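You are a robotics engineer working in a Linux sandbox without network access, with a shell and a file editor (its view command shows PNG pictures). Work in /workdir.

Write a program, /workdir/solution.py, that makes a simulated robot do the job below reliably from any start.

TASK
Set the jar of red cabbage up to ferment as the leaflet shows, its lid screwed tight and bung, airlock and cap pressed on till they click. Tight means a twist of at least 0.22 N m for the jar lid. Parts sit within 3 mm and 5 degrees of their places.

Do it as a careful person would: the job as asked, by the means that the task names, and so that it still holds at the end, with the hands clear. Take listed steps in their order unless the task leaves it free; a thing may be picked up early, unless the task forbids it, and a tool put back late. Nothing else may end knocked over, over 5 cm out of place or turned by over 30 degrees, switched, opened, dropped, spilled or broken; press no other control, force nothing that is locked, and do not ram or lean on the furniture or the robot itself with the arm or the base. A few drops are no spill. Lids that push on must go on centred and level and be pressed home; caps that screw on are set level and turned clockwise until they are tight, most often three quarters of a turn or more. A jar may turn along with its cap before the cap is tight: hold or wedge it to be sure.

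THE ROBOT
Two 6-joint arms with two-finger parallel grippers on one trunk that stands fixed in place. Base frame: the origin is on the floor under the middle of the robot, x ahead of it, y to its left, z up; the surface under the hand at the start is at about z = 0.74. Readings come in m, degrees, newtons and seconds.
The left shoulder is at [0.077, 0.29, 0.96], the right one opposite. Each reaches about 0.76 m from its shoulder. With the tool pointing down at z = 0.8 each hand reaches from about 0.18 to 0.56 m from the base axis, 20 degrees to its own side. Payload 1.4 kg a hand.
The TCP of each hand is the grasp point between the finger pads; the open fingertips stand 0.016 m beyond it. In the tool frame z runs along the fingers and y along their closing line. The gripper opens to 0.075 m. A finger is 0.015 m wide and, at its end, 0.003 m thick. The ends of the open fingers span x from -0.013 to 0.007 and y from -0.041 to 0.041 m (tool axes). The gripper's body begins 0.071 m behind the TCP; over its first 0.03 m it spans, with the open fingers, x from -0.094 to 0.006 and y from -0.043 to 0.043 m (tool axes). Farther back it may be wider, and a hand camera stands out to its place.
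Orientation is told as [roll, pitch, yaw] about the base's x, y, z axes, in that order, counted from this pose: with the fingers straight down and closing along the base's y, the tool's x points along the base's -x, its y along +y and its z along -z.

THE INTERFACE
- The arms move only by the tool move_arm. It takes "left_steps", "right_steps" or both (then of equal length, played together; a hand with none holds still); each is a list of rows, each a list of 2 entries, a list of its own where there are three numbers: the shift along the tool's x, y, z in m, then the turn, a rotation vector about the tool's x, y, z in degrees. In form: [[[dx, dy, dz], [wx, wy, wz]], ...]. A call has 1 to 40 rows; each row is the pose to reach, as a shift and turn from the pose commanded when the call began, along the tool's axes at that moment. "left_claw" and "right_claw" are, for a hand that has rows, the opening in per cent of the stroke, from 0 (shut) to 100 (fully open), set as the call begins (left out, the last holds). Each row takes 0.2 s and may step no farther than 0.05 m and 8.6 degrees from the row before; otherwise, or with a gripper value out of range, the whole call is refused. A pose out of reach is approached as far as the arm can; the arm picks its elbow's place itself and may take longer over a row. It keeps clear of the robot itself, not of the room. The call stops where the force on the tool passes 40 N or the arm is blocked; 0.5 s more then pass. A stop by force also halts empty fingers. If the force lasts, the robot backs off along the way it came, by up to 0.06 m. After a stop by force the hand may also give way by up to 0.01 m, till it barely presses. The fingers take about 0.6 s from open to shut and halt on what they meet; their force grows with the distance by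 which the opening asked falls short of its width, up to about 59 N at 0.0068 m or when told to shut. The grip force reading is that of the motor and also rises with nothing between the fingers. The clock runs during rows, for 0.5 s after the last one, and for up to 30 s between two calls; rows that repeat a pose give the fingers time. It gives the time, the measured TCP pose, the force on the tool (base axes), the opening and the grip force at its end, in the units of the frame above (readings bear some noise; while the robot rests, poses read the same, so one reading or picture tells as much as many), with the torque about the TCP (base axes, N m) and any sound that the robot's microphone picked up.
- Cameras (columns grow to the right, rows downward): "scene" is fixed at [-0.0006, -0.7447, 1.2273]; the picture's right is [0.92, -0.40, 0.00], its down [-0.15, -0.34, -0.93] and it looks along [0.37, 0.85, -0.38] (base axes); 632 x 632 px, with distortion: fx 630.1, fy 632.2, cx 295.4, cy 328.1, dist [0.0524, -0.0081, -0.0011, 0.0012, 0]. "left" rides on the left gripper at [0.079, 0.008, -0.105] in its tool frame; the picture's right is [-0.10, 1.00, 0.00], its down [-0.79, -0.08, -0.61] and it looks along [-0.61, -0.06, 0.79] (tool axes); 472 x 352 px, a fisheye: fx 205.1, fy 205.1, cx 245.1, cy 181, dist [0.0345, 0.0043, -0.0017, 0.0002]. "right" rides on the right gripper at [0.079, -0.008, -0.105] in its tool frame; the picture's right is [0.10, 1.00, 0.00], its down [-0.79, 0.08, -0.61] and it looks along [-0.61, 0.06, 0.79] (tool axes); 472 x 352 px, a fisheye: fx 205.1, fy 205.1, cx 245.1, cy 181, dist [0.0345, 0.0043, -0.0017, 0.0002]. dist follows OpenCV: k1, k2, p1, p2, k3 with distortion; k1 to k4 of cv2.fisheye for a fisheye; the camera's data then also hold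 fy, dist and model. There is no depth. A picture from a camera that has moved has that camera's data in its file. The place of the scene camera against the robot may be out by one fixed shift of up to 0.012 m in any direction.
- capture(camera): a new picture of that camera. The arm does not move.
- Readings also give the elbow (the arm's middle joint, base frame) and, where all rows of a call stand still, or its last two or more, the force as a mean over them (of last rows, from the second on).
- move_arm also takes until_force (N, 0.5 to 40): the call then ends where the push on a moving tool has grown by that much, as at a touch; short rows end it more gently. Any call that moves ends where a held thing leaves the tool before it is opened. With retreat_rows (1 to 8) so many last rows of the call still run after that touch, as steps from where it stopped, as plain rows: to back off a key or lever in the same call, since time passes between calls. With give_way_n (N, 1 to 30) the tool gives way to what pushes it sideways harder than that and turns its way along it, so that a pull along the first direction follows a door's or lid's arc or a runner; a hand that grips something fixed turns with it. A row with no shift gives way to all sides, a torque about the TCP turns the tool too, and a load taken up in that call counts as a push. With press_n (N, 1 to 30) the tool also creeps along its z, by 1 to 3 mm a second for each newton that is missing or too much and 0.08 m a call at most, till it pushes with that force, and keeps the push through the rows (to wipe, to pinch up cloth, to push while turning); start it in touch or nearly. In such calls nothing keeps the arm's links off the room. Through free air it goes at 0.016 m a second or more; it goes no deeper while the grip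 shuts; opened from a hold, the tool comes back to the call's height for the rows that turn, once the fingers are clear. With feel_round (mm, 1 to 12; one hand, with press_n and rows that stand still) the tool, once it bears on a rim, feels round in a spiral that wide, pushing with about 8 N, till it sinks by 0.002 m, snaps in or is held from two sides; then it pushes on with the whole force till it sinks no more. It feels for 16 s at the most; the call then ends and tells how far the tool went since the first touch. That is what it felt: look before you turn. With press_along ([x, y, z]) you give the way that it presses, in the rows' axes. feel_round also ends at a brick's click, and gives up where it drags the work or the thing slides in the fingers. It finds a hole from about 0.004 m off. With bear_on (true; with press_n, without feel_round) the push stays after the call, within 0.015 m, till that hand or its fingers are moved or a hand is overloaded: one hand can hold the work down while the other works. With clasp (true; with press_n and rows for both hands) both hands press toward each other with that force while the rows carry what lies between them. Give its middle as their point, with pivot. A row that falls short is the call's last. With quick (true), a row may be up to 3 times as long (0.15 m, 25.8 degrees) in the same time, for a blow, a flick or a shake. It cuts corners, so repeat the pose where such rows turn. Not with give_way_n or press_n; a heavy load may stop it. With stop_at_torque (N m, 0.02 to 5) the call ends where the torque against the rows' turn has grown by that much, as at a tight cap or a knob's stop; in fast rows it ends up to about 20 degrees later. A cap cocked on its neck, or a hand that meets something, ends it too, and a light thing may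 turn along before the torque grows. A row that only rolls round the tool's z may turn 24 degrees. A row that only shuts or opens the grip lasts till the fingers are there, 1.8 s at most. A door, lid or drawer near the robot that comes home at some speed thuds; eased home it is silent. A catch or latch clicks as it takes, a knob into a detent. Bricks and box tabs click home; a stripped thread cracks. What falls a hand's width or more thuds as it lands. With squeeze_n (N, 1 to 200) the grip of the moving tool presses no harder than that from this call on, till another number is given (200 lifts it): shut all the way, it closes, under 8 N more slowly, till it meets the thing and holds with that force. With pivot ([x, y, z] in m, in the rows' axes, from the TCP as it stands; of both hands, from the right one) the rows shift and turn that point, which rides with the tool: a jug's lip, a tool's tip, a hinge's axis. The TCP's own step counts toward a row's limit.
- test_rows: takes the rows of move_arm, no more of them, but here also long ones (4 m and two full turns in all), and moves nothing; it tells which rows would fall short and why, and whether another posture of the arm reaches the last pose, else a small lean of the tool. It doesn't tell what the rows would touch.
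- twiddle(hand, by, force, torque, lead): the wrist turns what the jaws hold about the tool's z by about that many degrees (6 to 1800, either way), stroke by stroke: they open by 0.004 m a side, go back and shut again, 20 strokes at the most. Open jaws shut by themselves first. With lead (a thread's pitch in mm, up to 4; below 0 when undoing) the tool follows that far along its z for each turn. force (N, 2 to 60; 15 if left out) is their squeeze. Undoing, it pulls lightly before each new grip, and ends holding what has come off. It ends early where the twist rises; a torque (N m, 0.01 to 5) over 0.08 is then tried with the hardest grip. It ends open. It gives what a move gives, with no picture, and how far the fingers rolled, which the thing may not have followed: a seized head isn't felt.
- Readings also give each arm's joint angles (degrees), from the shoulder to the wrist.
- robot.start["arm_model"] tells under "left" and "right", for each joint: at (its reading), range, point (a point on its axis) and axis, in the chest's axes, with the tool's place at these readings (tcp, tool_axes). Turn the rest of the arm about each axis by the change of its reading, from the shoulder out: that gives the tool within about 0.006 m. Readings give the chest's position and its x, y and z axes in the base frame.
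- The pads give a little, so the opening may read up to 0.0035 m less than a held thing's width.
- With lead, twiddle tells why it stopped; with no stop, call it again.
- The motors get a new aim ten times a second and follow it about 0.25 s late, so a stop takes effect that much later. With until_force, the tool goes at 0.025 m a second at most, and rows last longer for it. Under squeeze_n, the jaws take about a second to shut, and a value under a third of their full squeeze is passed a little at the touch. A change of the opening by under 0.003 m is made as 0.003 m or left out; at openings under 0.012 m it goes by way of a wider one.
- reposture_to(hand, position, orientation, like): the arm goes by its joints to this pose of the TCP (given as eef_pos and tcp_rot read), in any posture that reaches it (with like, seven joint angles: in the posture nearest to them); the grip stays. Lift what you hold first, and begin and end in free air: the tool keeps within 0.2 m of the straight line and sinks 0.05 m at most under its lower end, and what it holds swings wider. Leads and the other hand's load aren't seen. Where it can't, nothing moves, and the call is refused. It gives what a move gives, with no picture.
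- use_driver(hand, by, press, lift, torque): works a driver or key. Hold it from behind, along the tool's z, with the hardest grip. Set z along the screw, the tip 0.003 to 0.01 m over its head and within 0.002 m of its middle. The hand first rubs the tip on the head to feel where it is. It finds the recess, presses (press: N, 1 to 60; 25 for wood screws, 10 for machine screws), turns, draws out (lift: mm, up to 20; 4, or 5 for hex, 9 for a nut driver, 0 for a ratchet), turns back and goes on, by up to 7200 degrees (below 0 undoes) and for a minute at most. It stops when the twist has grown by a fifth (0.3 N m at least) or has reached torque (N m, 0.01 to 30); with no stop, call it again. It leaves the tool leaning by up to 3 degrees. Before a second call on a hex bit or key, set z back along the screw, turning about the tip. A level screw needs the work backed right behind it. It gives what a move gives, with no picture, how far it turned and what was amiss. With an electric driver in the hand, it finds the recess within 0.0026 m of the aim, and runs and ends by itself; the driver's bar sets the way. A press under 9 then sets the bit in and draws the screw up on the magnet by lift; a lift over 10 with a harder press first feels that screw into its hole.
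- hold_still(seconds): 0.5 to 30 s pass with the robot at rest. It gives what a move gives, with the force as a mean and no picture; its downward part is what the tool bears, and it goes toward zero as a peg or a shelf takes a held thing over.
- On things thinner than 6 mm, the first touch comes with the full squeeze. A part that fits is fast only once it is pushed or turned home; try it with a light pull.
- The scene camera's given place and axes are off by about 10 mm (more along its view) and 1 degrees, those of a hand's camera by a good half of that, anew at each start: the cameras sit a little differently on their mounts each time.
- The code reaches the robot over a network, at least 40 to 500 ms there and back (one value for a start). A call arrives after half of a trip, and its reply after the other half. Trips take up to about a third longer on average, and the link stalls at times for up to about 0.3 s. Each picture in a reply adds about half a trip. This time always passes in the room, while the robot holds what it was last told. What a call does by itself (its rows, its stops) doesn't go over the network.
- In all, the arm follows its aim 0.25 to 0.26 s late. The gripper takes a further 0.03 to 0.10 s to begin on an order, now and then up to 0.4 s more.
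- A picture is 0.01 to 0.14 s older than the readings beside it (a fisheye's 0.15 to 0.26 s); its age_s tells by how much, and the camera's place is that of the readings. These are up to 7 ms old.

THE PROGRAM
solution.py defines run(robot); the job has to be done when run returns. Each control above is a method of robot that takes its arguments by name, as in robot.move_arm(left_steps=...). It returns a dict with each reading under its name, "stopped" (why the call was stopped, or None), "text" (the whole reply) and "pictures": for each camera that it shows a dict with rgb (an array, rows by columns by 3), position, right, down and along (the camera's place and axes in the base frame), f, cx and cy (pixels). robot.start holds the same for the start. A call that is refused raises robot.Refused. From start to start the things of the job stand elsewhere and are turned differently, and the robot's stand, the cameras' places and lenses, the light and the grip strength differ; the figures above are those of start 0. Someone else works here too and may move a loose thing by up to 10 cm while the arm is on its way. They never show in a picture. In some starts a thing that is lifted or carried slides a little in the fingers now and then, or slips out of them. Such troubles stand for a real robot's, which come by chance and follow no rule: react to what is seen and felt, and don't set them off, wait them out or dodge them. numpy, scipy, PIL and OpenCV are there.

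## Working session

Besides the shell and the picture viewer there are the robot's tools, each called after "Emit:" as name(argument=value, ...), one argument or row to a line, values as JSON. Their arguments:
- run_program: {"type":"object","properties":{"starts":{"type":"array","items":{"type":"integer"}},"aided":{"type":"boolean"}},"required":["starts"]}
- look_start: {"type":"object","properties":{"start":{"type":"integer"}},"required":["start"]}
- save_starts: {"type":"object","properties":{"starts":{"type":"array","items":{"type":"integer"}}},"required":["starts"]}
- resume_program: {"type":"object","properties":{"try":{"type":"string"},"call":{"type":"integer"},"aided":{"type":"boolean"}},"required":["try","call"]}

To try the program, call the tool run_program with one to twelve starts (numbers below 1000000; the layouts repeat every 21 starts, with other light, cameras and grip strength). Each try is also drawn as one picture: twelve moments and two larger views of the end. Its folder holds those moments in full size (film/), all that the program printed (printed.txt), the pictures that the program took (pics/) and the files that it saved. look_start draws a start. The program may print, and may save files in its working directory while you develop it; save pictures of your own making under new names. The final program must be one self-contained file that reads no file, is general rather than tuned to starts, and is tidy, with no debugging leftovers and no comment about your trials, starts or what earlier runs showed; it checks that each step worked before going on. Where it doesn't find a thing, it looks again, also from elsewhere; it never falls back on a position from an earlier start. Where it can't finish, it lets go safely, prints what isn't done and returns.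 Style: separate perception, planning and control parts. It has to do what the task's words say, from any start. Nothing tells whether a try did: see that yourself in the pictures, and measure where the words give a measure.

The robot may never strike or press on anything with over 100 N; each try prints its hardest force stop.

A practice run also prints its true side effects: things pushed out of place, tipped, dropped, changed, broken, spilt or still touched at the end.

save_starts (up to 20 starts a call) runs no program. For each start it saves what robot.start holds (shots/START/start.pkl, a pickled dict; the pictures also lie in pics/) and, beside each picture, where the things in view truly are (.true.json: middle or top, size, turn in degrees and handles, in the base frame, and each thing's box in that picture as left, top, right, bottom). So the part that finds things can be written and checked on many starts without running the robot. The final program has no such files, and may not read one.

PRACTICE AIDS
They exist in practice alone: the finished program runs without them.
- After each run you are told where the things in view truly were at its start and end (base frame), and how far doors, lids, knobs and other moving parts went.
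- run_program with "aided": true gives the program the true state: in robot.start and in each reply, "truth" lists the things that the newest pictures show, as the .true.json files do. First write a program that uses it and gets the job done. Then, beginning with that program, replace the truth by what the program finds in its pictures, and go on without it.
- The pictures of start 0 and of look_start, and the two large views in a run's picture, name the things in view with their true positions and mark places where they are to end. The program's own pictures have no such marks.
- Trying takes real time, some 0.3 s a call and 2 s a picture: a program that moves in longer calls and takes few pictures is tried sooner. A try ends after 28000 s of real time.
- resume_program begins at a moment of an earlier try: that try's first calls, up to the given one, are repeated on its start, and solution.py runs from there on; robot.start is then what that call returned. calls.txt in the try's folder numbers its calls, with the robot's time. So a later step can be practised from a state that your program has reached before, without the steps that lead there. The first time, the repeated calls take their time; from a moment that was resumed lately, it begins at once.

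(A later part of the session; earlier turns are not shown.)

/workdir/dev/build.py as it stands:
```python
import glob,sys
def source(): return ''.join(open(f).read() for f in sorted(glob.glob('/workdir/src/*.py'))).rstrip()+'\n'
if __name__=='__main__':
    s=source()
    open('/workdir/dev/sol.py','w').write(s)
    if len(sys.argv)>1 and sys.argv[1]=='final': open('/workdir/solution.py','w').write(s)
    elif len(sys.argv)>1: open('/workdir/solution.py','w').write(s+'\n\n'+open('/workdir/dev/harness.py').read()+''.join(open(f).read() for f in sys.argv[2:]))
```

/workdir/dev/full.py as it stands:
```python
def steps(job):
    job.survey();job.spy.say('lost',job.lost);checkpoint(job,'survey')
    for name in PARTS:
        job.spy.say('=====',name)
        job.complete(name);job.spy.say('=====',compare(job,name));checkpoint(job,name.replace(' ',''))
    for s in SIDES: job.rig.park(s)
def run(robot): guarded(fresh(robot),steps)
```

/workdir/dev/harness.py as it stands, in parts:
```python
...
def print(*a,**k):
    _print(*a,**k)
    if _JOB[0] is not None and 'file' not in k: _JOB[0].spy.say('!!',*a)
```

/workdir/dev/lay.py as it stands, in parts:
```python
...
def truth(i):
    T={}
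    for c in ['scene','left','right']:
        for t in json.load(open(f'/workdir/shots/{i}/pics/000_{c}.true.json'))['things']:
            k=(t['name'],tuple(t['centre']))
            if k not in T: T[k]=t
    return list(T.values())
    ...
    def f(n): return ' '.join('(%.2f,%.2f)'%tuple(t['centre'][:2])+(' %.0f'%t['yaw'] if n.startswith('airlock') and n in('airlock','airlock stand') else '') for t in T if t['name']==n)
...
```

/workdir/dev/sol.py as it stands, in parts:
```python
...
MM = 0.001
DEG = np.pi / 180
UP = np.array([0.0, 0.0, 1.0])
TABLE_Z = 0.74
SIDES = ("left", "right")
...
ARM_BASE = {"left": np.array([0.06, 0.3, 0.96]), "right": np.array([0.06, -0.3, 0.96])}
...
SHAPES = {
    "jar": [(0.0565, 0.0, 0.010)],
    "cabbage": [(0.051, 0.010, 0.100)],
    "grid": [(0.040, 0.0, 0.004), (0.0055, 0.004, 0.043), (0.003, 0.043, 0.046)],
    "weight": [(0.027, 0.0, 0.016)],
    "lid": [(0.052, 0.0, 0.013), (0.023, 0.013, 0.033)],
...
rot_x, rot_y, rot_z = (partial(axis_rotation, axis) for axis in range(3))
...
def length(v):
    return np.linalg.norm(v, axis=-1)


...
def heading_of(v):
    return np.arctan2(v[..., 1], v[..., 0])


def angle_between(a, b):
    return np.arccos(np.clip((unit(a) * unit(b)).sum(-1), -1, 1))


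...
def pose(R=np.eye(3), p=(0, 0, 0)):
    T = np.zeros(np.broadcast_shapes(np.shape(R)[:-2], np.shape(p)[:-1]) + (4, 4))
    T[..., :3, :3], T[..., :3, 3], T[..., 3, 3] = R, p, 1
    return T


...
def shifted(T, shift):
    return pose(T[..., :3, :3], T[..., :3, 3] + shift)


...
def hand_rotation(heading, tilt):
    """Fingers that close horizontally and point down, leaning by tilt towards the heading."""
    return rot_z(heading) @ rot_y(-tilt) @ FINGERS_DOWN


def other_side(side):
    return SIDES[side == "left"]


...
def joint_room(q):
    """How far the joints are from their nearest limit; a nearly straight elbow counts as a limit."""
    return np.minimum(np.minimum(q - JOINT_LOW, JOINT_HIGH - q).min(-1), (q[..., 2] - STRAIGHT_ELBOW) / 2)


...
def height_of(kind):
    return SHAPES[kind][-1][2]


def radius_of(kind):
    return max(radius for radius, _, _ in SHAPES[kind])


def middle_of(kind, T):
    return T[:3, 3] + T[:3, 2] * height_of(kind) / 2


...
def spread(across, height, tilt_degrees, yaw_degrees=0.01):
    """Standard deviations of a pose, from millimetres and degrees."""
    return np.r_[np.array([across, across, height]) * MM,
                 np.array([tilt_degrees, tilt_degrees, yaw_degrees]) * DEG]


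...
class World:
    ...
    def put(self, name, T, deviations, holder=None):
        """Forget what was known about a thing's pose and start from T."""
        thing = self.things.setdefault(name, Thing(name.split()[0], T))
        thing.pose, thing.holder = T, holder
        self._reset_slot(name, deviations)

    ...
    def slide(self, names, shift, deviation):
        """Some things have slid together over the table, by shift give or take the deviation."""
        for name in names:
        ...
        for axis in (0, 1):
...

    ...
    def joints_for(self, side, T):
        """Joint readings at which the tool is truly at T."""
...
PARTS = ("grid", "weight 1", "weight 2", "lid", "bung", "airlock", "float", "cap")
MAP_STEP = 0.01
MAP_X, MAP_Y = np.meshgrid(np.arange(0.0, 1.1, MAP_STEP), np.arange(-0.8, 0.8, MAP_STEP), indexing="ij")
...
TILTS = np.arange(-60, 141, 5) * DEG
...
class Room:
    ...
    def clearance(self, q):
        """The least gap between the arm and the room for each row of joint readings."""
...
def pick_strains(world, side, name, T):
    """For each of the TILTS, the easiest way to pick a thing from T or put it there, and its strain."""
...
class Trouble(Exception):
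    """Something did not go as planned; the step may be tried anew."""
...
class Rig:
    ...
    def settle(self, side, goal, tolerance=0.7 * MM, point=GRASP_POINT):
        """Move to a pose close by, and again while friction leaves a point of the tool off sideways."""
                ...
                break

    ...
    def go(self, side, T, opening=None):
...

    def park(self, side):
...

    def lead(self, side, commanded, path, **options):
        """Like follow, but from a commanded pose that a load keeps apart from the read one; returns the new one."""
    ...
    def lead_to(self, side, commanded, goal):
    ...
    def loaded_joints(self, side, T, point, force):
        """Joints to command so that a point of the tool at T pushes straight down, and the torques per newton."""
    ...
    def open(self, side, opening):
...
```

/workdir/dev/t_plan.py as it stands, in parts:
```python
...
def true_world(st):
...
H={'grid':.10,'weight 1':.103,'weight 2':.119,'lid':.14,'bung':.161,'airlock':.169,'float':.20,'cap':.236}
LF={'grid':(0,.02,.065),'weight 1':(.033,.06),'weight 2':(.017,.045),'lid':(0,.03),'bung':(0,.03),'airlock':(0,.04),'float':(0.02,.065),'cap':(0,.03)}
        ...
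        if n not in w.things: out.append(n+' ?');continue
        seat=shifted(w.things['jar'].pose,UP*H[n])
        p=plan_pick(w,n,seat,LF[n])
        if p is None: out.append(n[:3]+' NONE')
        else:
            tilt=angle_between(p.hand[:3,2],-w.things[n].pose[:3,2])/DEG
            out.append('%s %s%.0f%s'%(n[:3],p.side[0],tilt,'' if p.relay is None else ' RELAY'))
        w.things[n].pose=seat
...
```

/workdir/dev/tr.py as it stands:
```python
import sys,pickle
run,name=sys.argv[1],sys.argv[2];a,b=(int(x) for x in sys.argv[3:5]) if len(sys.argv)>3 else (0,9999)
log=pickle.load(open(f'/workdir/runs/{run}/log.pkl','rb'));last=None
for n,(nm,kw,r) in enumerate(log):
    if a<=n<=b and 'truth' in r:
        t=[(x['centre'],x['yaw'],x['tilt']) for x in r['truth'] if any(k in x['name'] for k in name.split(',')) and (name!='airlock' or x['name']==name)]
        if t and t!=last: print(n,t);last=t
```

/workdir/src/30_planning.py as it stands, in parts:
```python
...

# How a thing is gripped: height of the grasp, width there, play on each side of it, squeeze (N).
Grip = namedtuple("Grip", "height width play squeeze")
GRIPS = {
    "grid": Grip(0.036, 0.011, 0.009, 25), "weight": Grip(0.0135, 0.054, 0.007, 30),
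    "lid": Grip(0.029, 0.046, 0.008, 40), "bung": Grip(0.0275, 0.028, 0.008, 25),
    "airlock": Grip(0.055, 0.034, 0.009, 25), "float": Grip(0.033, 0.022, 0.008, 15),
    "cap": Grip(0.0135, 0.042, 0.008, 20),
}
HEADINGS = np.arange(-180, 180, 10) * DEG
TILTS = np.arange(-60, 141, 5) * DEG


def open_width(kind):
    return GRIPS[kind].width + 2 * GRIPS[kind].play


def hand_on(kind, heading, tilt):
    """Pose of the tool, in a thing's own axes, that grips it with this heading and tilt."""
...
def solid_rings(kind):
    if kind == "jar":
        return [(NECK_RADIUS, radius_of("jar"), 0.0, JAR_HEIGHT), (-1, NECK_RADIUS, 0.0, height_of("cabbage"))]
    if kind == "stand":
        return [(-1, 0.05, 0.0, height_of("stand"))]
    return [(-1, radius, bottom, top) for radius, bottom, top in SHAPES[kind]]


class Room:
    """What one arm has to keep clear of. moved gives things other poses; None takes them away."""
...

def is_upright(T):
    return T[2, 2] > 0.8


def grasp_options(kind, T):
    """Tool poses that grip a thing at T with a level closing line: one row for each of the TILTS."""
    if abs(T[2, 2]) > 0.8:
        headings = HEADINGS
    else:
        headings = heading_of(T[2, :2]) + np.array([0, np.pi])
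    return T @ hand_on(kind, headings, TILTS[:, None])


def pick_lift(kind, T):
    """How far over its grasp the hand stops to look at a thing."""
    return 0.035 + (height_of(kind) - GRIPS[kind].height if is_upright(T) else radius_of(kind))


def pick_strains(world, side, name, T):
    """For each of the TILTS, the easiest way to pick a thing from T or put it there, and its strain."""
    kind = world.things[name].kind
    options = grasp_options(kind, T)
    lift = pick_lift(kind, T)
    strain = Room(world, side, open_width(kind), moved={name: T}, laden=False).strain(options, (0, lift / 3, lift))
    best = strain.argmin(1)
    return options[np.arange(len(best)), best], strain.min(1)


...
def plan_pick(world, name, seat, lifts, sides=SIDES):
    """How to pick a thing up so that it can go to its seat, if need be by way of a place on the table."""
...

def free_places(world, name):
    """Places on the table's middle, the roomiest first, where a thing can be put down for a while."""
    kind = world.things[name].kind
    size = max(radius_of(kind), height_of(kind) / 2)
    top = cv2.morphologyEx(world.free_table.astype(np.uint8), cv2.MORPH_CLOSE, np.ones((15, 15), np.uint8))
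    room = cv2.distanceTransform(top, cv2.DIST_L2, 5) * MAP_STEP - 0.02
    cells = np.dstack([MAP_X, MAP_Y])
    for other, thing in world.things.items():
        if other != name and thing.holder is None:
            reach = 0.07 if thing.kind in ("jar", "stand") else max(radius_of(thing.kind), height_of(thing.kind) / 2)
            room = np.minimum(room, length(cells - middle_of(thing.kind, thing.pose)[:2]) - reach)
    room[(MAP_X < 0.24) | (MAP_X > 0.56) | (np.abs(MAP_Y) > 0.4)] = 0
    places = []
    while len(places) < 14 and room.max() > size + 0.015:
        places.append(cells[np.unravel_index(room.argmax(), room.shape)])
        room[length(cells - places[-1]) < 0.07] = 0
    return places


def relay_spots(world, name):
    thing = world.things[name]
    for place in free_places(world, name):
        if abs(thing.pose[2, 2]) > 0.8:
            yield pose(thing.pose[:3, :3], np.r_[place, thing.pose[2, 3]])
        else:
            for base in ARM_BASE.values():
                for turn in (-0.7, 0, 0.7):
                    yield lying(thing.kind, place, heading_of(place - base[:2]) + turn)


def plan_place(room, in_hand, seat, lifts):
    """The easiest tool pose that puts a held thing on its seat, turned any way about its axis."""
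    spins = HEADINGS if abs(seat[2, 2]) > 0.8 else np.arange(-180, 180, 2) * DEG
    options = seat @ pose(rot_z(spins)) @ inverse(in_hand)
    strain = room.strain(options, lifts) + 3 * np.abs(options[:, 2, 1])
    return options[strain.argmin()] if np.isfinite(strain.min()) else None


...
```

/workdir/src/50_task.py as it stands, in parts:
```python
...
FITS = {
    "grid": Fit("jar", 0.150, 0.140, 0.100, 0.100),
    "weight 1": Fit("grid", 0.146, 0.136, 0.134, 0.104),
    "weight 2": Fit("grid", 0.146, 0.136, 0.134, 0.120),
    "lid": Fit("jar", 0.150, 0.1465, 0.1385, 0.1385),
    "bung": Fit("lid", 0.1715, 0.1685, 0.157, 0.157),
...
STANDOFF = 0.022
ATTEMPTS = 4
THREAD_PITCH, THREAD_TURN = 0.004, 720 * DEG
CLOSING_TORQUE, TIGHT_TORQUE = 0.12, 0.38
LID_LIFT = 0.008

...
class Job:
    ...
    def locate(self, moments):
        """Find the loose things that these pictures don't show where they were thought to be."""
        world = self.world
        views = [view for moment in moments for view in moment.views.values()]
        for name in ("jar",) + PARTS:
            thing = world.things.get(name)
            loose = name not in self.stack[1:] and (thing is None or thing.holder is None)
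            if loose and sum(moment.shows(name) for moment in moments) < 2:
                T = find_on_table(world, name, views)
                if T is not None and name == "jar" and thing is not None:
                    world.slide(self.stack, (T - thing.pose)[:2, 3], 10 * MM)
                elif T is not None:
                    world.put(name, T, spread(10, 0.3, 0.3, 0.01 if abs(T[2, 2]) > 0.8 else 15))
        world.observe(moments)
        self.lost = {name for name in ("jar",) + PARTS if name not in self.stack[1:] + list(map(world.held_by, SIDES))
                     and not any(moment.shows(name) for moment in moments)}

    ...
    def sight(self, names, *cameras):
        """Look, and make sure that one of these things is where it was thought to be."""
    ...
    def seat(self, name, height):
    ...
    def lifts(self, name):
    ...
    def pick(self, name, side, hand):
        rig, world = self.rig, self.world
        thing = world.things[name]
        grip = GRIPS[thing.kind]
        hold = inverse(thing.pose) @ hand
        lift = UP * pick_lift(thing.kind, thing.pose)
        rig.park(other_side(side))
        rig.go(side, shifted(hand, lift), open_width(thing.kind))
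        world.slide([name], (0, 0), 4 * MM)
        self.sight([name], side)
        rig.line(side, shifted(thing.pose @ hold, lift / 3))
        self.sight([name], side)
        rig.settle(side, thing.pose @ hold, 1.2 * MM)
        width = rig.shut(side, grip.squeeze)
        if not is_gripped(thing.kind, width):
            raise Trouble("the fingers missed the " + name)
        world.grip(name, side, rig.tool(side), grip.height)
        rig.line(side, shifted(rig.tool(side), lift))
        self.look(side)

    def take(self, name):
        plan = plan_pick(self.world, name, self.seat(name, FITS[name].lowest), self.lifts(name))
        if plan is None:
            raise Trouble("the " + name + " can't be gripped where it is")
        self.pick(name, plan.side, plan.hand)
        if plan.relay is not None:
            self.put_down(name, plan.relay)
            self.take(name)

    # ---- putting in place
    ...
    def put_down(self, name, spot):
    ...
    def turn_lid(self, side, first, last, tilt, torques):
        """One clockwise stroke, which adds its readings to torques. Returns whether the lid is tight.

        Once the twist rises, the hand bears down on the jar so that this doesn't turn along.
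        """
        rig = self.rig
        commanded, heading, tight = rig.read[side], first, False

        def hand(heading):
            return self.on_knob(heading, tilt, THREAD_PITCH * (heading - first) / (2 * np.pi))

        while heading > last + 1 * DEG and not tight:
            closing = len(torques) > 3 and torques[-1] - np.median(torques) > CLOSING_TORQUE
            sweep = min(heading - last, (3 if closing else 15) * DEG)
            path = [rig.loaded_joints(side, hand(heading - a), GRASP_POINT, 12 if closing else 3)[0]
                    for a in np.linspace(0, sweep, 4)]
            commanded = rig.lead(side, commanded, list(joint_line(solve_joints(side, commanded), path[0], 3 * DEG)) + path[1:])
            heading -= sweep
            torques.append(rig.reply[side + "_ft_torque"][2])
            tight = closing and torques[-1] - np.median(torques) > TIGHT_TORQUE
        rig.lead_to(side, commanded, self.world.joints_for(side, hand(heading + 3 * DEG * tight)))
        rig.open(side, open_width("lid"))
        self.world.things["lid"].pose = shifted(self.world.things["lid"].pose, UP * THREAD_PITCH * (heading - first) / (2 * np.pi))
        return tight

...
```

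Emit:
resume_program(
  try="018_start0",
  call=349,
  aided=true,
)

```text
start 0: the program ran to its end; ended at 730 s after 89 calls; force stops 0; side effects: none; picture: runs/019_start0/film.png
truly, at the start (base frame, m): pickling jar middle [0.513, 0.074, 0.815], turned 56.0 degrees; pressing grid middle [0.319, 0.179, 0.763], turned -15.0 degrees; pickle weight middle [0.341, 0.293, 0.748], turned 13.0 degrees; pickle weight middle [0.535, 0.238, 0.748], turned 48.0 degrees; airlock float middle [0.246, 0.07, 0.758], turned -41.0 degrees; jar lid middle [0.524, 0.382, 0.756], turned 165.0 degrees; rubber bung middle [0.426, -0.287, 0.755], turned -81.0 degrees; airlock middle [0.37, 0.044, 0.757], turned -75.0 degrees; airlock cap middle [0.349, -0.17, 0.748], turned -6.0 degrees; airlock stand middle [0.475, -0.08, 0.752], turned -90.0 degrees
truly, at the end (base frame, m): pickling jar middle [0.511, 0.077, 0.815], turned 42.0 degrees; pressing grid middle [0.511, 0.078, 0.863], turned -29.0 degrees; pickle weight middle [0.51, 0.078, 0.852], turned -32.0 degrees; pickle weight middle [0.511, 0.078, 0.868], turned 10.0 degrees; airlock float middle [0.509, 0.079, 0.956], turned -10.0 degrees; jar lid middle [0.511, 0.077, 0.895], turned 113.0 degrees; rubber bung middle [0.511, 0.077, 0.912], turned -39.0 degrees; airlock middle [0.511, 0.077, 0.945], turned 150.0 degrees; airlock cap middle [0.511, 0.077, 0.98], turned 27.0 degrees
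float: the float isn't where it was
```

```bash
cd /workdir; awk '/===== cap$/{f=1} f' runs/019_start0/trace.txt | cut -c1-190 | tail -48; grep "=====" runs/019_start0/trace.txt
```

```text
#55 t676 move l n16 d[ 182.4 -289.5  183.1] {'left_claw': 77.33} -> p[ 344.5 -171.8  801.9] F[-0.5  0.5  0.3] M[0.0, -0.01, -0.01] w58.3 g0  
#56 capture left
   seen l.cap:139/139
#57 t678 move l n5 d[12.5  1.9 22.5]  -> p[ 346.7 -172.5  774.6] F[-1.1  1.8  0.7] M[0.01, 0.0, -0.01] w58.3 g0  
#58 capture left
   seen l.cap:83/157
#59 t680 move l n3 d[4.6 0.7 9.2]  -> p[ 347.3 -174.2  765. ] F[-0.8  1.5  0.6] M[0.02, 0.01, 0.0] w58.3 g0  
#60 t682 move l n3 d[0. 0. 0.] {'squeeze_n': 20, 'left_claw': 0.0} -> p[ 348.4 -174.3  764.5] F[-0.1 -0.1  0.2] M[0.0, -0.01, 0.03] w40.3 g18  
#61 t684 move l n6 d[-21.8  -1.  -30.1]  -> p[ 348.2 -174.   800.9] F[ 0.5 -0.9 -1.1] M[0.0, 0.02, 0.05] w40.3 g17  
#62 capture left
   seen l.cap:78/134
   held cap true[-161. -247.   44.] tilt0 est[-161.2 -250.4   45.8] tilt0.6 err[-0.2 -3.4  1.8] inhand [0.6 0.  7.1] sd [0.4 0.1 0.7]
#63 t689 move l n18 d[ -38.7  264.3 -263.6]  -> p[ 508.7   78.1 1028. ] F[ 1.4 -0.5  0.6] M[-0.04, 0.01, 0.0] w40.3 g16  
#64 t694 move r n23 d[195.6 466.3 -64.1] {'right_claw': 100.0} -> p[ 446.9  -39.5 1073. ] F[-0.1  0.2  0.2] M[0.02, -0.04, -0.04] w75.1 g0  
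#65 capture left
#66 capture right
   seen l.cab:3/24 l.lid:108/121 l.bung:21/25 l.cap:79/130 l.airlock:41/100 r.lid:93/102 r.bung:13/18 r.cap:78/104 r.airlock:77/106
   held cap true[ -4.   3. 271.] tilt3 est[ -2.    2.3 270.6] tilt3.4 err[ 2.  -0.7 -0.4] inhand [4.6 0.1 8.7] sd [0.3 0.1 0.5]
#67 t697 move l n4 d[ 5.1 -0.3 13.7]  -> p[ 511.9   75.5 1015.5] F[-2.7  1.8 -1.4] M[-0.04, -0.01, 0.01] w40.3 g16  
#68 capture left
#69 capture right
   seen l.cab:1/32 l.lid:124/136 l.bung:20/25 l.cap:75/131 l.airlock:19/83 r.lid:94/102 r.bung:13/18 r.cap:65/87 r.airlock:58/106
   held cap true[ -1.   2. 259.] tilt0 est[  1.1   0.8 258.3] tilt0.2 err[ 2.1 -1.2 -0.7] inhand [ 4.7 -0.   8.7] sd [0.2 0.1 0.4]
#70 t700 move l n6 d[ 6.5 -0.4  9.3]  -> p[ 512.1   74.4 1003.5] F[ 2.1 -0.8  0.9] M[0.0, 0.02, 0.01] w40.3 g16  
#71 capture left
#72 capture right
   seen l.cab:3/41 l.jar:0/16 l.lid:120/137 l.bung:23/28 l.cap:78/130 l.airlock:14/77 r.lid:96/102 r.bung:14/18 r.cap:64/73 r.airlock:45/69
   held cap true[  0.   1. 246.] tilt0 est[  1.2  -0.1 245.9] tilt0.3 err[ 1.2 -1.1 -0.1] inhand [ 4.8 -0.   8.5] sd [0.2 0.1 0.3]
#73 t702 move l n3 d[0. 0. 0.] {'squeeze_n': 40, 'left_claw': 0.0} -> p[ 512.1   74.6 1003. ] F[ 2.5 -1.5  1.1] M[0.02, 0.0, 0.01] w40.0 g34  
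#74 t703 move l n3 d[4.1 0.1 0.8]  -> p[ 512.1   74.8 1002.6] F[ 0.3  0.1 -0. ] M[-0.02, -0.02, -0.01] w40.0 g34  
#75 t704 move l n3 d[4.  0.1 0.9]  -> p[ 512.2   75.2 1001.1] F[-0.5 -0.1 -0.6] M[0.0, -0.04, 0.0] w40.0 g34  
#76 t706 move l n3 d[5.8 0.1 1.9]  -> p[511.8  75.1 998.3] F[ 3.1 -1.9  3.2] M[0.01, 0.01, -0.01] w40.0 g33  
#77 t707 move l n3 d[5.4 0.1 2.1]  -> p[511.6  75.4 997.4] F[ 1.4 -0.3  4.1] M[-0.02, 0.0, 0.0] w40.0 g34  
#78 t708 move l n3 d[6.3 0.1 1.4]  -> p[511.   74.9 996.6] F[ 3. -1.  8.] M[0.0, 0.1, 0.01] w40.0 g34  
#79 t710 move l n3 d[8.  0.1 0.1]  -> p[510.2  75.7 995.7] F[ 1.  -0.8  6.8] M[-0.11, -0.02, -0.01] w40.0 g34  
#80 t711 move l n3 d[5.  0.1 2.3]  -> p[509.9  75.7 994.6] F[ 2.7 -0.9 12.2] M[-0.01, 0.03, 0.01] w40.0 g34  
#81 t712 move l n3 d[ 8.4  0.1 -0.3]  -> p[509.7  76.  994.3] F[ 1.8 -0.7 11.7] M[-0.08, 0.01, 0.01] w40.0 g34  
#82 t713 move l n3 d[5.8 0.1 1.7]  -> p[510.   76.7 992.6] F[ 2.3 -0.9 14.2] M[-0.18, -0.13, 0.0] w40.0 g34  {'heard': 'snap'}
#83 t715 move l n5 d[-49.6  -1.  -15.6]  -> p[512.3  74.7 998.3] F[ 0.4  0.6 -5.9] M[-0.09, -0.05, -0.04] w40.0 g34  
#84 t716 move l n2 d[0. 0. 0.] {'left_claw': 64.0} -> p[ 512.2   75.  1000.6] F[-0.3  0.1 -2.2] M[0.0, -0.03, 0.0] w48.1 g0  
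#85 t718 move l n6 d[-22.6  -0.8 -33.4]  -> p[ 510.7   75.2 1042.1] F[-1.8  1.4 -1.1] M[-0.01, -0.02, 0.0] w48.1 g0  
#86 capture left
#87 capture right
   seen l.cab:1/22 l.lid:99/115 l.bung:11/22 l.cap:114/134 l.airlock:9/83 r.lid:94/102 r.bung:13/17 r.cap:79/92 r.airlock:44/63
===== cap true[  0.   0. 240.] tilt0 est[  0.9  -0.1 239.5] tilt0.3 err[ 0.9 -0.1 -0.5]
== checkpoint cap 87
#88 t724 move l n23 d[ 357.7  244.9 -268.2]  -> p[ 224.3  495.9 1063.5] F[0.2 0.6 0.7] M[-0.02, 0.01, 0.01] w48.1 g0  
#89 t730 move r n23 d[ 117.    45.4 -492.1]  -> p[ 225.9 -495.  1057.6] F[-0.1  0.2 -1. ] M[0.0, -0.03, -0.02] w75.1 g0  
===== float
===== float true[ -2.   2. 216.] tilt0 est[  0.5  -0.1 215.6] tilt0.0 err[ 2.5 -2.1 -0.4]
===== cap
===== cap true[  0.   0. 240.] tilt0 est[  0.9  -0.1 239.5] tilt0.3 err[ 0.9 -0.1 -0.5]
```

View /workdir/runs/019_start0/film.png

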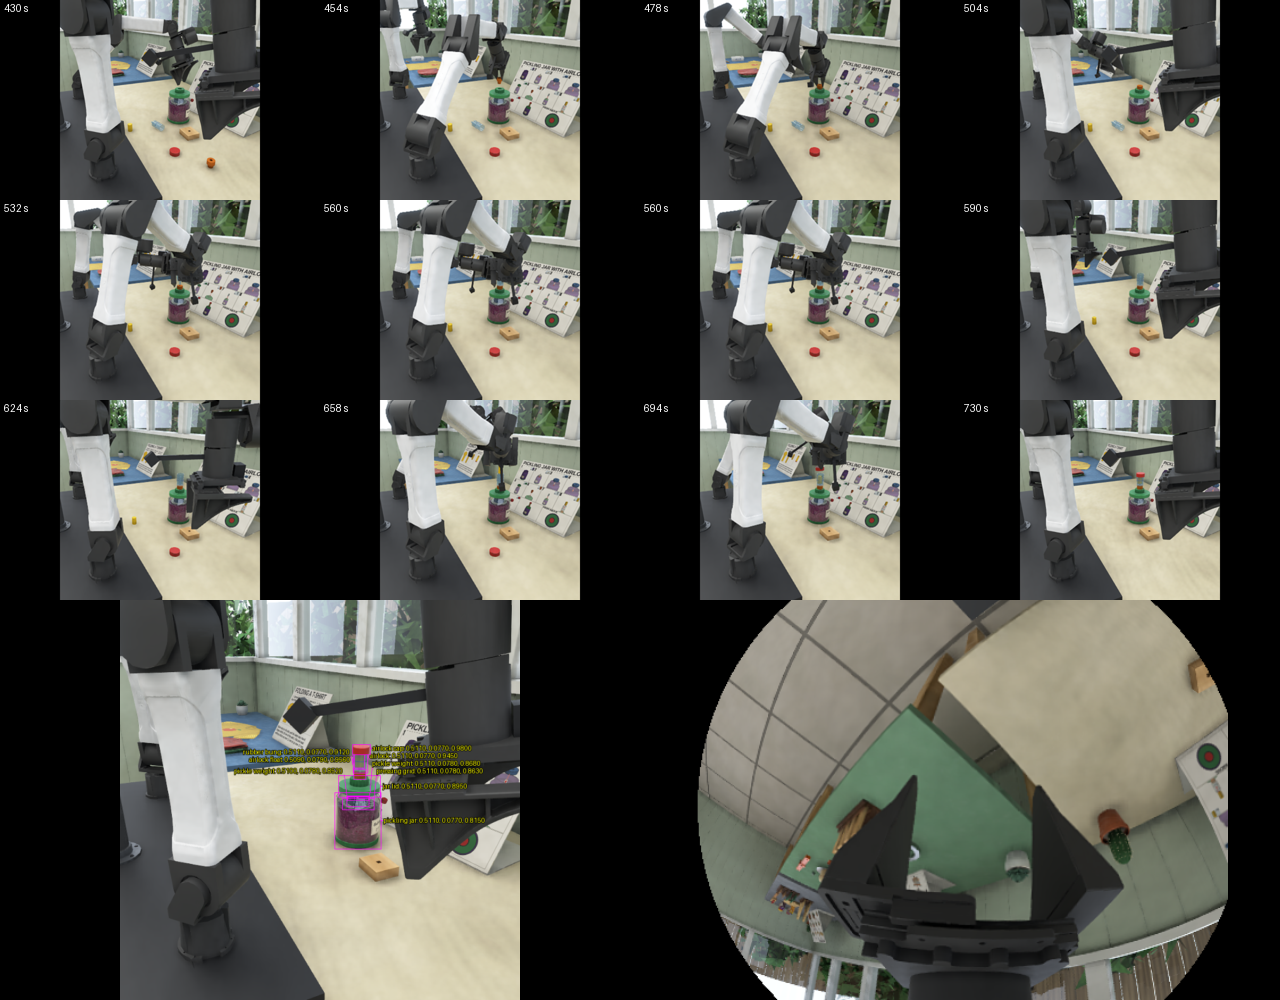

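```bash
cd /workdir; python3 dev/tr.py 019_start0 "float,rubber" 30 90; awk '/===== cap$/{f=1} !f' runs/019_start0/trace.txt | cut -c1-190 | tail -22; cat > /tmp/a.py <<'E'
import sys
sys.path.insert(0,'/workdir/dev')
from t_plan import *
for st in range(21):
    w=true_world(st)
    if 'airlock' not in w.things: print(st,'-');continue
    T=w.things['airlock'].pose;m=middle_of('airlock',T)
    o=[]
    for sd in SIDES:
        h,s=pick_strains(w,sd,'airlock',T);o.append([int(round(t/DEG)) for t in TILTS[np.isfinite(s)]][::3])
    near=min((round(float(length(t.pose[:2,3]-m[:2])),3),n) for n,t in w.things.items() if n!='airlock')
    print(st,m[:2],'yaw %.0f'%(heading_of(T[:2,2])/DEG),o,near)
E
python3 /tmp/a.py
```

```text
30 [([0.286, 0.129, 0.758], -41.0, 0), ([0.511, 0.077, 0.912], -39.0, 0)]
33 [([0.285, 0.13, 0.794], -41.0, 0), ([0.511, 0.077, 0.912], -39.0, 0)]
35 [([0.511, 0.076, 1.027], -11.0, 1), ([0.511, 0.077, 0.912], -39.0, 0)]
36 [([0.512, 0.076, 1.027], -11.0, 1), ([0.511, 0.077, 0.912], -39.0, 0)]
39 [([0.51, 0.078, 1.005], -11.0, 0), ([0.511, 0.077, 0.912], -39.0, 0)]
40 [([0.511, 0.078, 1.007], -11.0, 1), ([0.511, 0.077, 0.912], -39.0, 0)]
43 [([0.511, 0.078, 1.006], -11.0, 1), ([0.511, 0.077, 0.912], -39.0, 0)]
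46 [([0.509, 0.078, 0.991], -11.0, 1), ([0.511, 0.077, 0.912], -39.0, 0)]
49 [([0.511, 0.077, 0.985], -11.0, 1), ([0.511, 0.077, 0.912], -39.0, 0)]
50 [([0.509, 0.079, 0.956], -10.0, 0), ([0.511, 0.077, 0.912], -39.0, 0)]
81 [([0.509, 0.079, 0.956], -10.0, 0), ([0.511, 0.077, 0.912], -40.0, 0)]
82 [([0.509, 0.079, 0.956], -10.0, 0), ([0.511, 0.077, 0.912], -39.0, 0)]
#41 capture left
#42 capture right
   seen l.cab:1/21 l.lid:103/114 l.bung:17/24 l.float:71/104 l.cap:35/37 l.airlock:39/106 r.lid:93/104 r.bung:13/17 r.float:46/52 r.airlock:74/91
   held float true[  0.   1. 267.] tilt1 est[  1.6   0.6 266.4] tilt0.3 err[ 1.6 -0.4 -0.6] inhand [ 0.7 -0.3  6.7] sd [0.3 0.1 0.4]
#43 t658 move l n3 d[ 0.3 -0.6 -0.5]  -> p[ 510.2   77.7 1028.9] F[ 1.1 -0.7  0.6] M[-0.02, 0.01, 0.03] w21.2 g10  
#44 capture left
#45 capture right
   seen l.cab:1/21 l.lid:106/115 l.bung:16/24 l.float:68/104 l.cap:35/37 l.airlock:47/107 r.lid:96/104 r.bung:13/17 r.float:45/52 r.airlock:75/88
   held float true[  0.   1. 266.] tilt1 est[  1.3   0.7 265.8] tilt0.2 err[ 1.3 -0.3 -0.2] inhand [ 0.7 -0.3  6.7] sd [0.2 0.1 0.4]
#46 t660 move l n7 d[ 9.3 -0.1 11.5]  -> p[ 508.5   77.4 1014.1] F[ 1.8 -1.   0.9] M[0.03, 0.0, 0.01] w21.2 g10  
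#47 capture left
#48 capture right
   seen l.cab:4/29 l.lid:125/139 l.bung:24/28 l.float:17/49 l.cap:42/48 l.airlock:46/115 r.lid:97/104 r.bung:13/17 r.float:18/19 r.airlock:67/88
   held float true[ -2.   1. 251.] tilt1 est[ -0.9   0.5 250.8] tilt0.4 err[ 1.1 -0.5 -0.2] inhand [ 0.8 -0.2  6.6] sd [0.2 0.1 0.3]
#49 t663 move l n4 d[3.7 0.8 7.2]  -> p[ 510.4   77.  1007.7] F[0.1 0.3 1.1] M[-0.01, 0.03, 0.02] w21.2 g10  
#50 t664 move l n2 d[0. 0. 0.] {'left_claw': 37.33} -> p[ 511.3   77.3 1007.8] F[-0.4  0.3 -0.2] M[0.02, -0.02, -0.01] w28.3 g0  
#51 t666 move l n6 d[-24.6  -1.3 -31.8]  -> p[ 511.1   77.7 1047. ] F[-1.3  0.5 -0.6] M[0.03, 0.0, 0.01] w28.3 g0  
#52 capture left
#53 capture right
   seen l.lid:96/104 l.bung:11/21 l.cap:34/35 l.airlock:52/114 r.lid:100/104 r.bung:13/17 r.airlock:82/96
===== float true[ -2.   2. 216.] tilt0 est[  0.5  -0.1 215.6] tilt0.0 err[ 2.5 -2.1 -0.4]
== checkpoint float 53
0 [0.37 0.04] yaw -75 [[75, 90, 105, 120], [-60, 70, 85]] (0.127, 'float')
1 [ 0.46 -0.25] yaw -158 [[], []] (0.076, 'float')
2 [0.51 0.22] yaw 66 [[-60, 75, 90, 105, 120, 135], []] (0.109, 'weight 2')
3 [ 0.48 -0.28] yaw -25 [[], [80, 95, 110, 125]] (0.149, 'cap')
4 [ 0.58 -0.39] yaw -68 [[], [110, 125]] (0.164, 'stand')
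5 [ 0.63 -0.09] yaw -40 [[], []] (0.068, 'stand')
6 [ 0.45 -0.04] yaw 110 [[-60, -45], [-60, 75, 90]] (0.084, 'cap')
7 [ 0.43 -0.21] yaw 23 [[], [75, 90, 105, 120, 135]] (0.094, 'bung')
8 [ 0.39 -0.01] yaw -84 [[90, 105, 120, 135], [80]] (0.07, 'float')
9 [0.44 0.01] yaw -108 [[75, 90, 105, 120], [-60, -45]] (0.116, 'float')
10 [ 0.54 -0.34] yaw -98 [[], [-60, -45, 60, 75, 90, 105, 120]] (0.111, 'bung')
11 [0.35 0.02] yaw -63 [[80, 95, 110, 125], [-60, -45, 60, 75, 90, 105, 120]] (0.112, 'float')
12 [ 0.65 -0.01] yaw 97 [[], []] (0.16, 'jar')
13 [ 0.51 -0.18] yaw 152 [[-50], [-60, -45]] (0.125, 'cap')
14 [ 0.38 -0.03] yaw 67 [[-60, 65, 80, 95, 110], [80, 95, 110, 125, 140]] (0.147, 'float')
15 [0.37 0.07] yaw -171 [[-60, -45, 60], [-60, -45]] (0.111, 'float')
16 [ 0.53 -0.27] yaw 105 [[], [-60, -45, 60, 75, 90, 105, 120]] (0.198, 'stand')
17 [0.5  0.03] yaw -153 [[-60, -45, 60, 75, 90], [-60, -45]] (0.149, 'weight 2')
18 [ 0.48 -0.2 ] yaw 146 [[-50], [-60, -45]] (0.094, 'float')
19 [ 0.38 -0.14] yaw 113 [[-60, -45], [-60, -45, 65, 80, 95, 110, 125, 140]] (0.089, 'float')
20 [ 0.5  -0.11] yaw -51 [[], [-60, 85]] (0.108, 'float')
```

```bash
cd /workdir; python3 - <<'E'
p='src/30_planning.py';s=open(p).read()
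s=s.replace("TILTS = np.arange(-60, 141, 5) * DEG\n","TILTS = np.arange(-140, 141, 5) * DEG\nROLLS = np.array([0, -12, 12, -22, 22, -32, 32]) * DEG\n")
s=s.replace('''def open_width(kind):
    return GRIPS[kind].width + 2 * GRIPS[kind].play
''','''def is_upright(T):
    return T[2, 2] > 0.8


def is_lying(T):
    return abs(T[2, 2]) < 0.8


def open_width(kind, T):
    return GRIPS[kind].width + 2 * (0.005 if is_lying(T) else 0.008)
''')
s=s.replace('''# How a thing is gripped: height of the grasp, width there, play on each side of it, squeeze (N).
Grip = namedtuple("Grip", "height width play squeeze")''','''# How a thing is gripped: height of the grasp, width there, squeeze (N).
Grip = namedtuple("Grip", "height width squeeze")''')
import re
s=re.sub(r'Grip\((0\.\d+), (0\.\d+), 0\.\d+, (\d+)\)',r'Grip(\1, \2, \3)',s)
a=s.index('def is_upright(T):\n    return T[2, 2] > 0.8\n\n\ndef grasp_options');b=s.index('def pick_lift')
s=s[:a]+'''def grasp_options(kind, T):
    """Tool poses that grip a thing at T, one row for each of the TILTS.

    A lying thing may also be taken from somewhat aside, with less depth to stay clear of the table.
    """
    if not is_lying(T):
        return T @ hand_on(kind, HEADINGS, TILTS[:, None])
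    rolls = np.r_[ROLLS, ROLLS]
    headings = heading_of(T[2, :2]) + rolls + np.repeat([0, np.pi], len(ROLLS))
    return T @ hand_on(kind, headings, TILTS[:, None]) @ pose(p=np.outer(-0.007 * np.abs(rolls), UP))


'''+s[b:]
s=s.replace('''    strain = Room(world, side, open_width(kind), moved={name: T}, laden=False).strain(options, (0, lift / 3, lift))
''','''    room = Room(world, side, open_width(kind, T), moved={name: T}, laden=False)
    strain = room.strain(options, (0, lift / 3, lift)) + 4 * options[..., 2, 1] ** 2
''')
s=s.replace("        if abs(thing.pose[2, 2]) > 0.8:\n","        if not is_lying(thing.pose):\n")
s=s.replace("    spins = HEADINGS if abs(seat[2, 2]) > 0.8 else np.arange(-180, 180, 2) * DEG","    spins = np.arange(-180, 180, 2 if is_lying(seat) else 5) * DEG")
s=s.replace('''def plan_place(''','''FINGERTIP = np.array([0.001, 0.0, 0.016])
Drag = namedtuple("Drag", "side hand shift")


def drag_point(kind, T, direction):
    """A point on a thing's upper side, towards the direction in which it is to be pulled."""
    if not is_upright(T):
        return np.r_[middle_of(kind, T)[:2], 2 * middle_of(kind, T)[2] - TABLE_Z]
    radius, _, top = max(SHAPES[kind])
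    return T[:3, 3] + UP * top + (0.75 if kind == "lid" else 0.55) * radius * direction


def plan_drag(world, name):
    """How the shut fingertips can pull a thing over the table into easier reach."""
    thing = world.things[name]
    middle = middle_of(thing.kind, thing.pose)
    side = min(SIDES, key=lambda side: length(middle - ARM_BASE[side]))
    outward = heading_of(middle - ARM_BASE[side])
    room = Room(world, side, 0.0, moved={name: None})
    turn, tilt, roll = np.meshgrid(np.arange(-15, 16, 15), np.arange(30, 76, 3), np.arange(-115, 116, 10))
    R = (hand_rotation(outward + turn * DEG, tilt * DEG) @ rot_z(roll * DEG)).reshape(-1, 3, 3)
    best, plan = np.inf, None
    for aside in np.arange(-60, 61, 15) * DEG:
        direction = -rot_z(outward + aside)[:, 0]
        hands = pose(R, drag_point(thing.kind, thing.pose, direction) + 5 * MM * UP - R @ FINGERTIP)
        strain = room.strain(hands, (0, 0.03))
        for distance in np.arange(0.02, 0.085, 0.01):
            shift = distance * direction
            if elbow_room(world, name, (middle + shift)[:2]) < 0.01:
                break
            strain = np.maximum(strain, room.strain(shifted(hands, shift)))
            cost = strain.min() + 40 * length(middle + shift - ARM_BASE[side])
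            if cost < best:
                best, plan = cost, Drag(side, shifted(hands[strain.argmin()], -5 * MM * UP), shift)
    return plan


def plan_place(''')
a=s.index('def free_places');b=s.index('def relay_spots')
s=s[:a]+'''def footprint(kind):
    return 0.07 if kind in ("jar", "stand") else np.hypot(radius_of(kind), height_of(kind) / 2)


def elbow_room(world, name, places):
    """The gap that a thing would leave to its nearest neighbour at each place."""
    gaps = [length(places - middle_of(thing.kind, thing.pose)[:2]) - footprint(thing.kind)
            for other, thing in world.things.items() if other != name and thing.holder is None]
    return np.min(gaps, 0) - footprint(world.things[name].kind)


def free_places(world, name):
    """Places on the table's middle, the roomiest first, where a thing can be put down for a while."""
    top = cv2.morphologyEx(world.free_table.astype(np.uint8), cv2.MORPH_CLOSE, np.ones((15, 15), np.uint8))
    cells = np.dstack([MAP_X, MAP_Y])
    room = np.minimum(cv2.distanceTransform(top, cv2.DIST_L2, 5) * MAP_STEP - 0.06, elbow_room(world, name, cells))
    room[(MAP_X < 0.24) | (MAP_X > 0.56) | (np.abs(MAP_Y) > 0.4)] = 0
    places = []
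    while len(places) < 10 and room.max() > 0.015:
        places.append(cells[np.unravel_index(room.argmax(), room.shape)])
        room[length(cells - places[-1]) < 0.07] = 0
    return places


'''+s[b:]
open(p,'w').write(s)

p='src/50_task.py';s=open(p).read()
s=s.replace('open_width(thing.kind)','open_width(thing.kind, thing.pose)').replace('open_width("lid")','KNOB_OPENING')
s=s.replace('LID_LIFT = 0.008','LID_LIFT, KNOB_OPENING = 0.008, 0.062')
s=s.replace('0.01 if abs(T[2, 2]) > 0.8 else 15','15 if is_lying(T) else 0.01')
s=s.replace('''    def take(self, name):
        plan = plan_pick(self.world, name, self.seat(name, FITS[name].lowest), self.lifts(name))
        if plan is None:
            raise Trouble("the " + name + " can't be gripped where it is")
        self.pick(name, plan.side, plan.hand)
        if plan.relay is not None:
            self.put_down(name, plan.relay)
            self.take(name)
''','''    def drag(self, name):
        """Pull a thing nearer with the shut fingertips resting on it."""
        rig, world, thing = self.rig, self.world, self.world.things[name]
        plan = plan_drag(world, name)
        if plan is None:
            raise Trouble("the " + name + " is out of reach")
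        side, expected = plan.side, thing.pose[:3, 3]
        rig.park(other_side(side))
        rig.go(side, shifted(plan.hand, 0.03 * UP), 0.0)
        world.slide([name], (0, 0), 4 * MM)
        self.sight([name], side)
        hand = shifted(plan.hand, thing.pose[:3, 3] - expected)
        rig.settle(side, shifted(hand, 5 * MM * UP), 1.5 * MM, FINGERTIP)
        shifts = np.r_[np.zeros(3), np.linspace(0, 1, 12)][:, None] * plan.shift
        path = [rig.loaded_joints(side, shifted(hand, shift), FINGERTIP, DRAG_FORCE)[0] for shift in shifts]
        commanded = rig.lead(side, rig.read[side], path)
        rig.lead_to(side, commanded, world.joints_for(side, shifted(hand, plan.shift + 0.03 * UP)))
        world.put(name, shifted(thing.pose, plan.shift), spread(10, 0.3, 0.3, 15 if is_lying(thing.pose) else 0.01))
        self.sight([name], side)

    def take(self, name):
        """Get a part into a hand in such a way that it can be fitted."""
        for _ in range(4):
            plan = plan_pick(self.world, name, self.seat(name, FITS[name].lowest), self.lifts(name))
            if plan is None:
                self.drag(name)
                continue
            self.pick(name, plan.side, plan.hand)
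            if plan.relay is None:
                return
            self.put_down(name, plan.relay)
        raise Trouble("the " + name + " can't be gripped in a useful way")
''')
s=s.replace("ATTEMPTS = 4\n","ATTEMPTS = 4\nDRAG_FORCE = 2.5\n")
open(p,'w').write(s)

p='dev/t_plan.py';s=open(p).read()
s=s.replace("        seat=shifted(w.things['jar'].pose,UP*H[n])\n        p=plan_pick(w,n,seat,LF[n])\n        if p is None: out.append(n[:3]+' NONE')","""        f=FITS[n];seat=shifted(w.things['jar'].pose,UP*f.rest)
        p=plan_pick(w,n,shifted(w.things['jar'].pose,UP*f.lowest),np.linspace(0,f.entry+STANDOFF-f.lowest,3))
        if p is None:
            d=plan_drag(w,n);out.append(n[:3]+' DRAG '+str(d and (d.shift,round(angle_between(d.hand[:3,2],-UP)/DEG))))""")
s=s.replace("'' if p.relay is None else ' RELAY'))","('' if p.relay is None else ' RELAY')+(' roll%.0f'%(np.arcsin(p.hand[2,1])/DEG) if abs(p.hand[2,1])>0.1 else '')))")
open(p,'w').write(s)
E
python3 dev/build.py dev dev/full.py; python3 dev/t_plan.py
```

```text
0 gri l30|wei l25|wei l25|lid l30|bun r45|air l90|flo l35|cap l35 1.3s
1 gri l30|wei r50|wei l25|lid l50|bun l25|air r60|flo l55|cap l35 1.1s
2 gri l45|wei l40|wei l40|lid l45|bun l45|air l95|flo l50|cap l50 1.2s
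3 gri l45|wei l45|wei l45|lid l45|bun l45|air r100|flo l55|cap l50 1.2s
4 gri l50|wei l45|wei l45|lid l45|bun r50|air r100 roll12|flo r55|cap r50 1.0s
5 gri l35|wei l30|wei l30|lid l35|bun r50|air DRAG None|flo l45|cap l40 1.9s
6 gri l55|wei r25|wei r50|lid l55|bun r20|air r85|flo r50|cap r30 1.0s
7 gri l35|wei l30|wei l30|lid l30|bun l30|air r100|flo l40|cap l40 1.2s
8 gri l50|wei r40|wei l45|lid l50|bun r35|air l95|flo r20|cap r15 1.4s
9 gri l40|wei l35|wei l35|lid l40|bun l40|air l90|flo l45|cap l45 1.3s
10 gri l40|wei r35|wei l35|lid l40|bun r35|air r55|flo r45|cap r50 1.1s
11 gri l30|wei l25|wei l25|lid l30|bun l30|air l90|flo l40|cap l45 1.2s
12 gri l30|wei l25|wei l35|lid l30|bun l25|air DRAG (array([-0.07, -0.04, -0.  ]), 54)|flo l50|cap l35 4.0s
13 gri l15|wei DRAG (array([-0.08,  0.01, -0.  ]), 66)|wei r35|lid l50|bun r20|air l40|flo l25|cap r30 4.4s
14 gri l40|wei l40|wei l35|lid l40|bun l35|air r100|flo l45|cap l45 1.0s
15 gri l20|wei l15|wei l20|lid l20|bun l40|air l40|flo l30|cap l25 1.2s
16 gri l40|wei l45|wei l40|lid l40|bun l40|air r95|flo l50|cap l45 1.0s
17 gri DRAG (array([-0.08,  0.01, -0.  ]), 60)|wei l40|wei l40|lid l55|bun l10|air l40|flo l25|cap l20 3.5s
18 gri l25|wei l20|wei l20|lid l25|bun l45|air l40|flo l30|cap l30 1.2s
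19 gri l25|wei l20|wei l35|lid l25|bun l25|air r55|flo l45|cap l35 1.2s
20 gri l20|wei r50|wei l35 RELAY|lid l35|bun l15|air r85|flo r30|cap l25 2.3s
```

```bash
cd /workdir; cat > /tmp/a.py <<'E'
import sys
sys.path.insert(0,'/workdir/dev')
from t_plan import *
for st in (5,12):
    w=true_world(st);T=w.things['airlock'].pose
    print(st,{n:t.pose[:2,3].round(2).tolist() for n,t in w.things.items()})
    for n in PARTS[:5]: w.things[n].pose=shifted(w.things['jar'].pose,UP*FITS[n].rest)
    for sd in SIDES:
        o=grasp_options('airlock',T);room=Room(w,sd,open_width('airlock',T),moved={'airlock':T},laden=False)
        q=w.joints_for(sd,o.reshape(-1,4,4));jr=joint_room(q);c=room.clearance(q)
        sc=np.minimum(jr/DEG,c/MM)
        for i in np.argsort(-sc)[:4]: print(sd,'tilt',round(TILTS[i//14]/DEG),'roll',round(ROLLS[i%7]/DEG),'jr %.1f gap %.1f'%(jr[i]/DEG,c[i]/MM),(q[i]/DEG).round())
E
python3 /tmp/a.py
```

```text
5 {'jar': [0.55, 0.07], 'grid': [0.43, 0.22], 'weight 1': [0.58, 0.21], 'weight 2': [0.4, 0.1], 'float': [0.46, -0.15], 'lid': [0.53, 0.43], 'bung': [0.48, -0.32], 'airlock': [0.6, -0.06], 'cap': [0.42, -0.02], 'stand': [0.57, -0.13]}
left tilt 120 roll 0 jr -6.1 gap -6.5 [-34.  87.  14.  50.  -3.  -5.]
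left tilt 75 roll 32 jr -6.7 gap -6.8 [-41.  90.  14.  95.  30.  11.]
left tilt 125 roll 0 jr -6.1 gap -6.9 [-34.  87.  14.  44.  -4.  -5.]
left tilt 125 roll 12 jr -6.1 gap -8.3 [-37.  88.  14.  43.   8.  -9.]
right tilt 105 roll 22 jr 6.2 gap -5.3 [ 16.  73.  38.  40.  -1. -59.]
right tilt 110 roll 22 jr 11.1 gap -5.4 [ 17.  69.  48.  33.  -6. -60.]
right tilt 120 roll 12 jr 3.3 gap -5.5 [ 22.  76.  33.  45. -21. -60.]
right tilt 125 roll 12 jr 8.1 gap -5.6 [ 23.  72.  42.  37. -26. -61.]
12 {'jar': [0.51, 0.08], 'grid': [0.43, 0.31], 'weight 1': [0.45, 0.2], 'weight 2': [0.62, 0.45], 'float': [0.46, -0.21], 'lid': [0.48, 0.49], 'bung': [0.37, 0.07], 'airlock': [0.65, -0.05], 'cap': [0.45, -0.08]}
left tilt 55 roll -12 jr -1.1 gap -5.1 [-17.  87.  24.  43. -27. 116.]
left tilt 50 roll -12 jr 1.6 gap -7.1 [-16.  85.  30.  36. -32. 116.]
left tilt -40 roll -12 jr 2.6 gap -7.8 [-20.  81.  31.  30. -39. -56.]
left tilt -35 roll -12 jr 6.4 gap -10.9 [-19.  78.  39.  22. -44. -54.]
right tilt 140 roll -22 jr 0.4 gap 1.7 [19. 83. 27. 35. 44. 74.]
right tilt 135 roll -22 jr -0.3 gap 1.7 [21. 83. 25. 37. 39. 74.]
right tilt 125 roll -32 jr 14.5 gap -0.7 [24. 69. 55. 14. 25. 74.]
right tilt 130 roll -32 jr 15.0 gap -0.8 [23. 69. 56. 12. 31. 74.]
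```

```bash
cd /workdir; python3 - <<'E'
import sys
sys.path.insert(0,'dev')
from lay import truth
print([t for t in truth(0) if 'stand' in t['name']])
p='src/30_planning.py';s=open(p).read()
s=s.replace("ROLLS = np.array([0, -12, 12, -22, 22, -32, 32]) * DEG","ROLLS = np.array([0, -10, 10, -18, 18, -24, 24, -28, 28, -32, 32]) * DEG")
s=s.replace("return [(-1, 0.05, 0.0, height_of(\"stand\"))]","return [(-1, 0.042, 0.0, height_of(\"stand\"))]")
s=s.replace("if elbow_room(world, name, (middle + shift)[:2]) < 0.01:","if elbow_room(world, name, (middle + shift)[:2]) < min(elbow_room(world, name, middle[:2]), 0.01):")
s=s.replace('return 0.07 if kind in ("jar", "stand") else np.hypot','return 0.07 if kind == "jar" else 0.05 if kind == "stand" else np.hypot')
open(p,'w').write(s)
E
python3 dev/build.py dev dev/full.py; sed -i 's/for st in range(21):/for st in (list(map(int,sys.argv[1:])) or range(21)):/' dev/t_plan.py; python3 dev/t_plan.py 5 12
```

```text
[{'name': 'airlock stand', 'centre': [0.475, -0.08, 0.752], 'size': [0.07, 0.06, 0.024], 'yaw': -90.0, 'tilt': 0, 'foot_top_z': [0.74, 0.764], 'box': [377, 399, 441, 446]}]
5 gri l35|wei l30|wei l30|lid l35|bun r50|air DRAG None|flo l45|cap l40 2.0s
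12 gri l30|wei l25|wei l35|lid l30|bun l25|air r140 RELAY roll-24|flo l50|cap l35 3.4s
```

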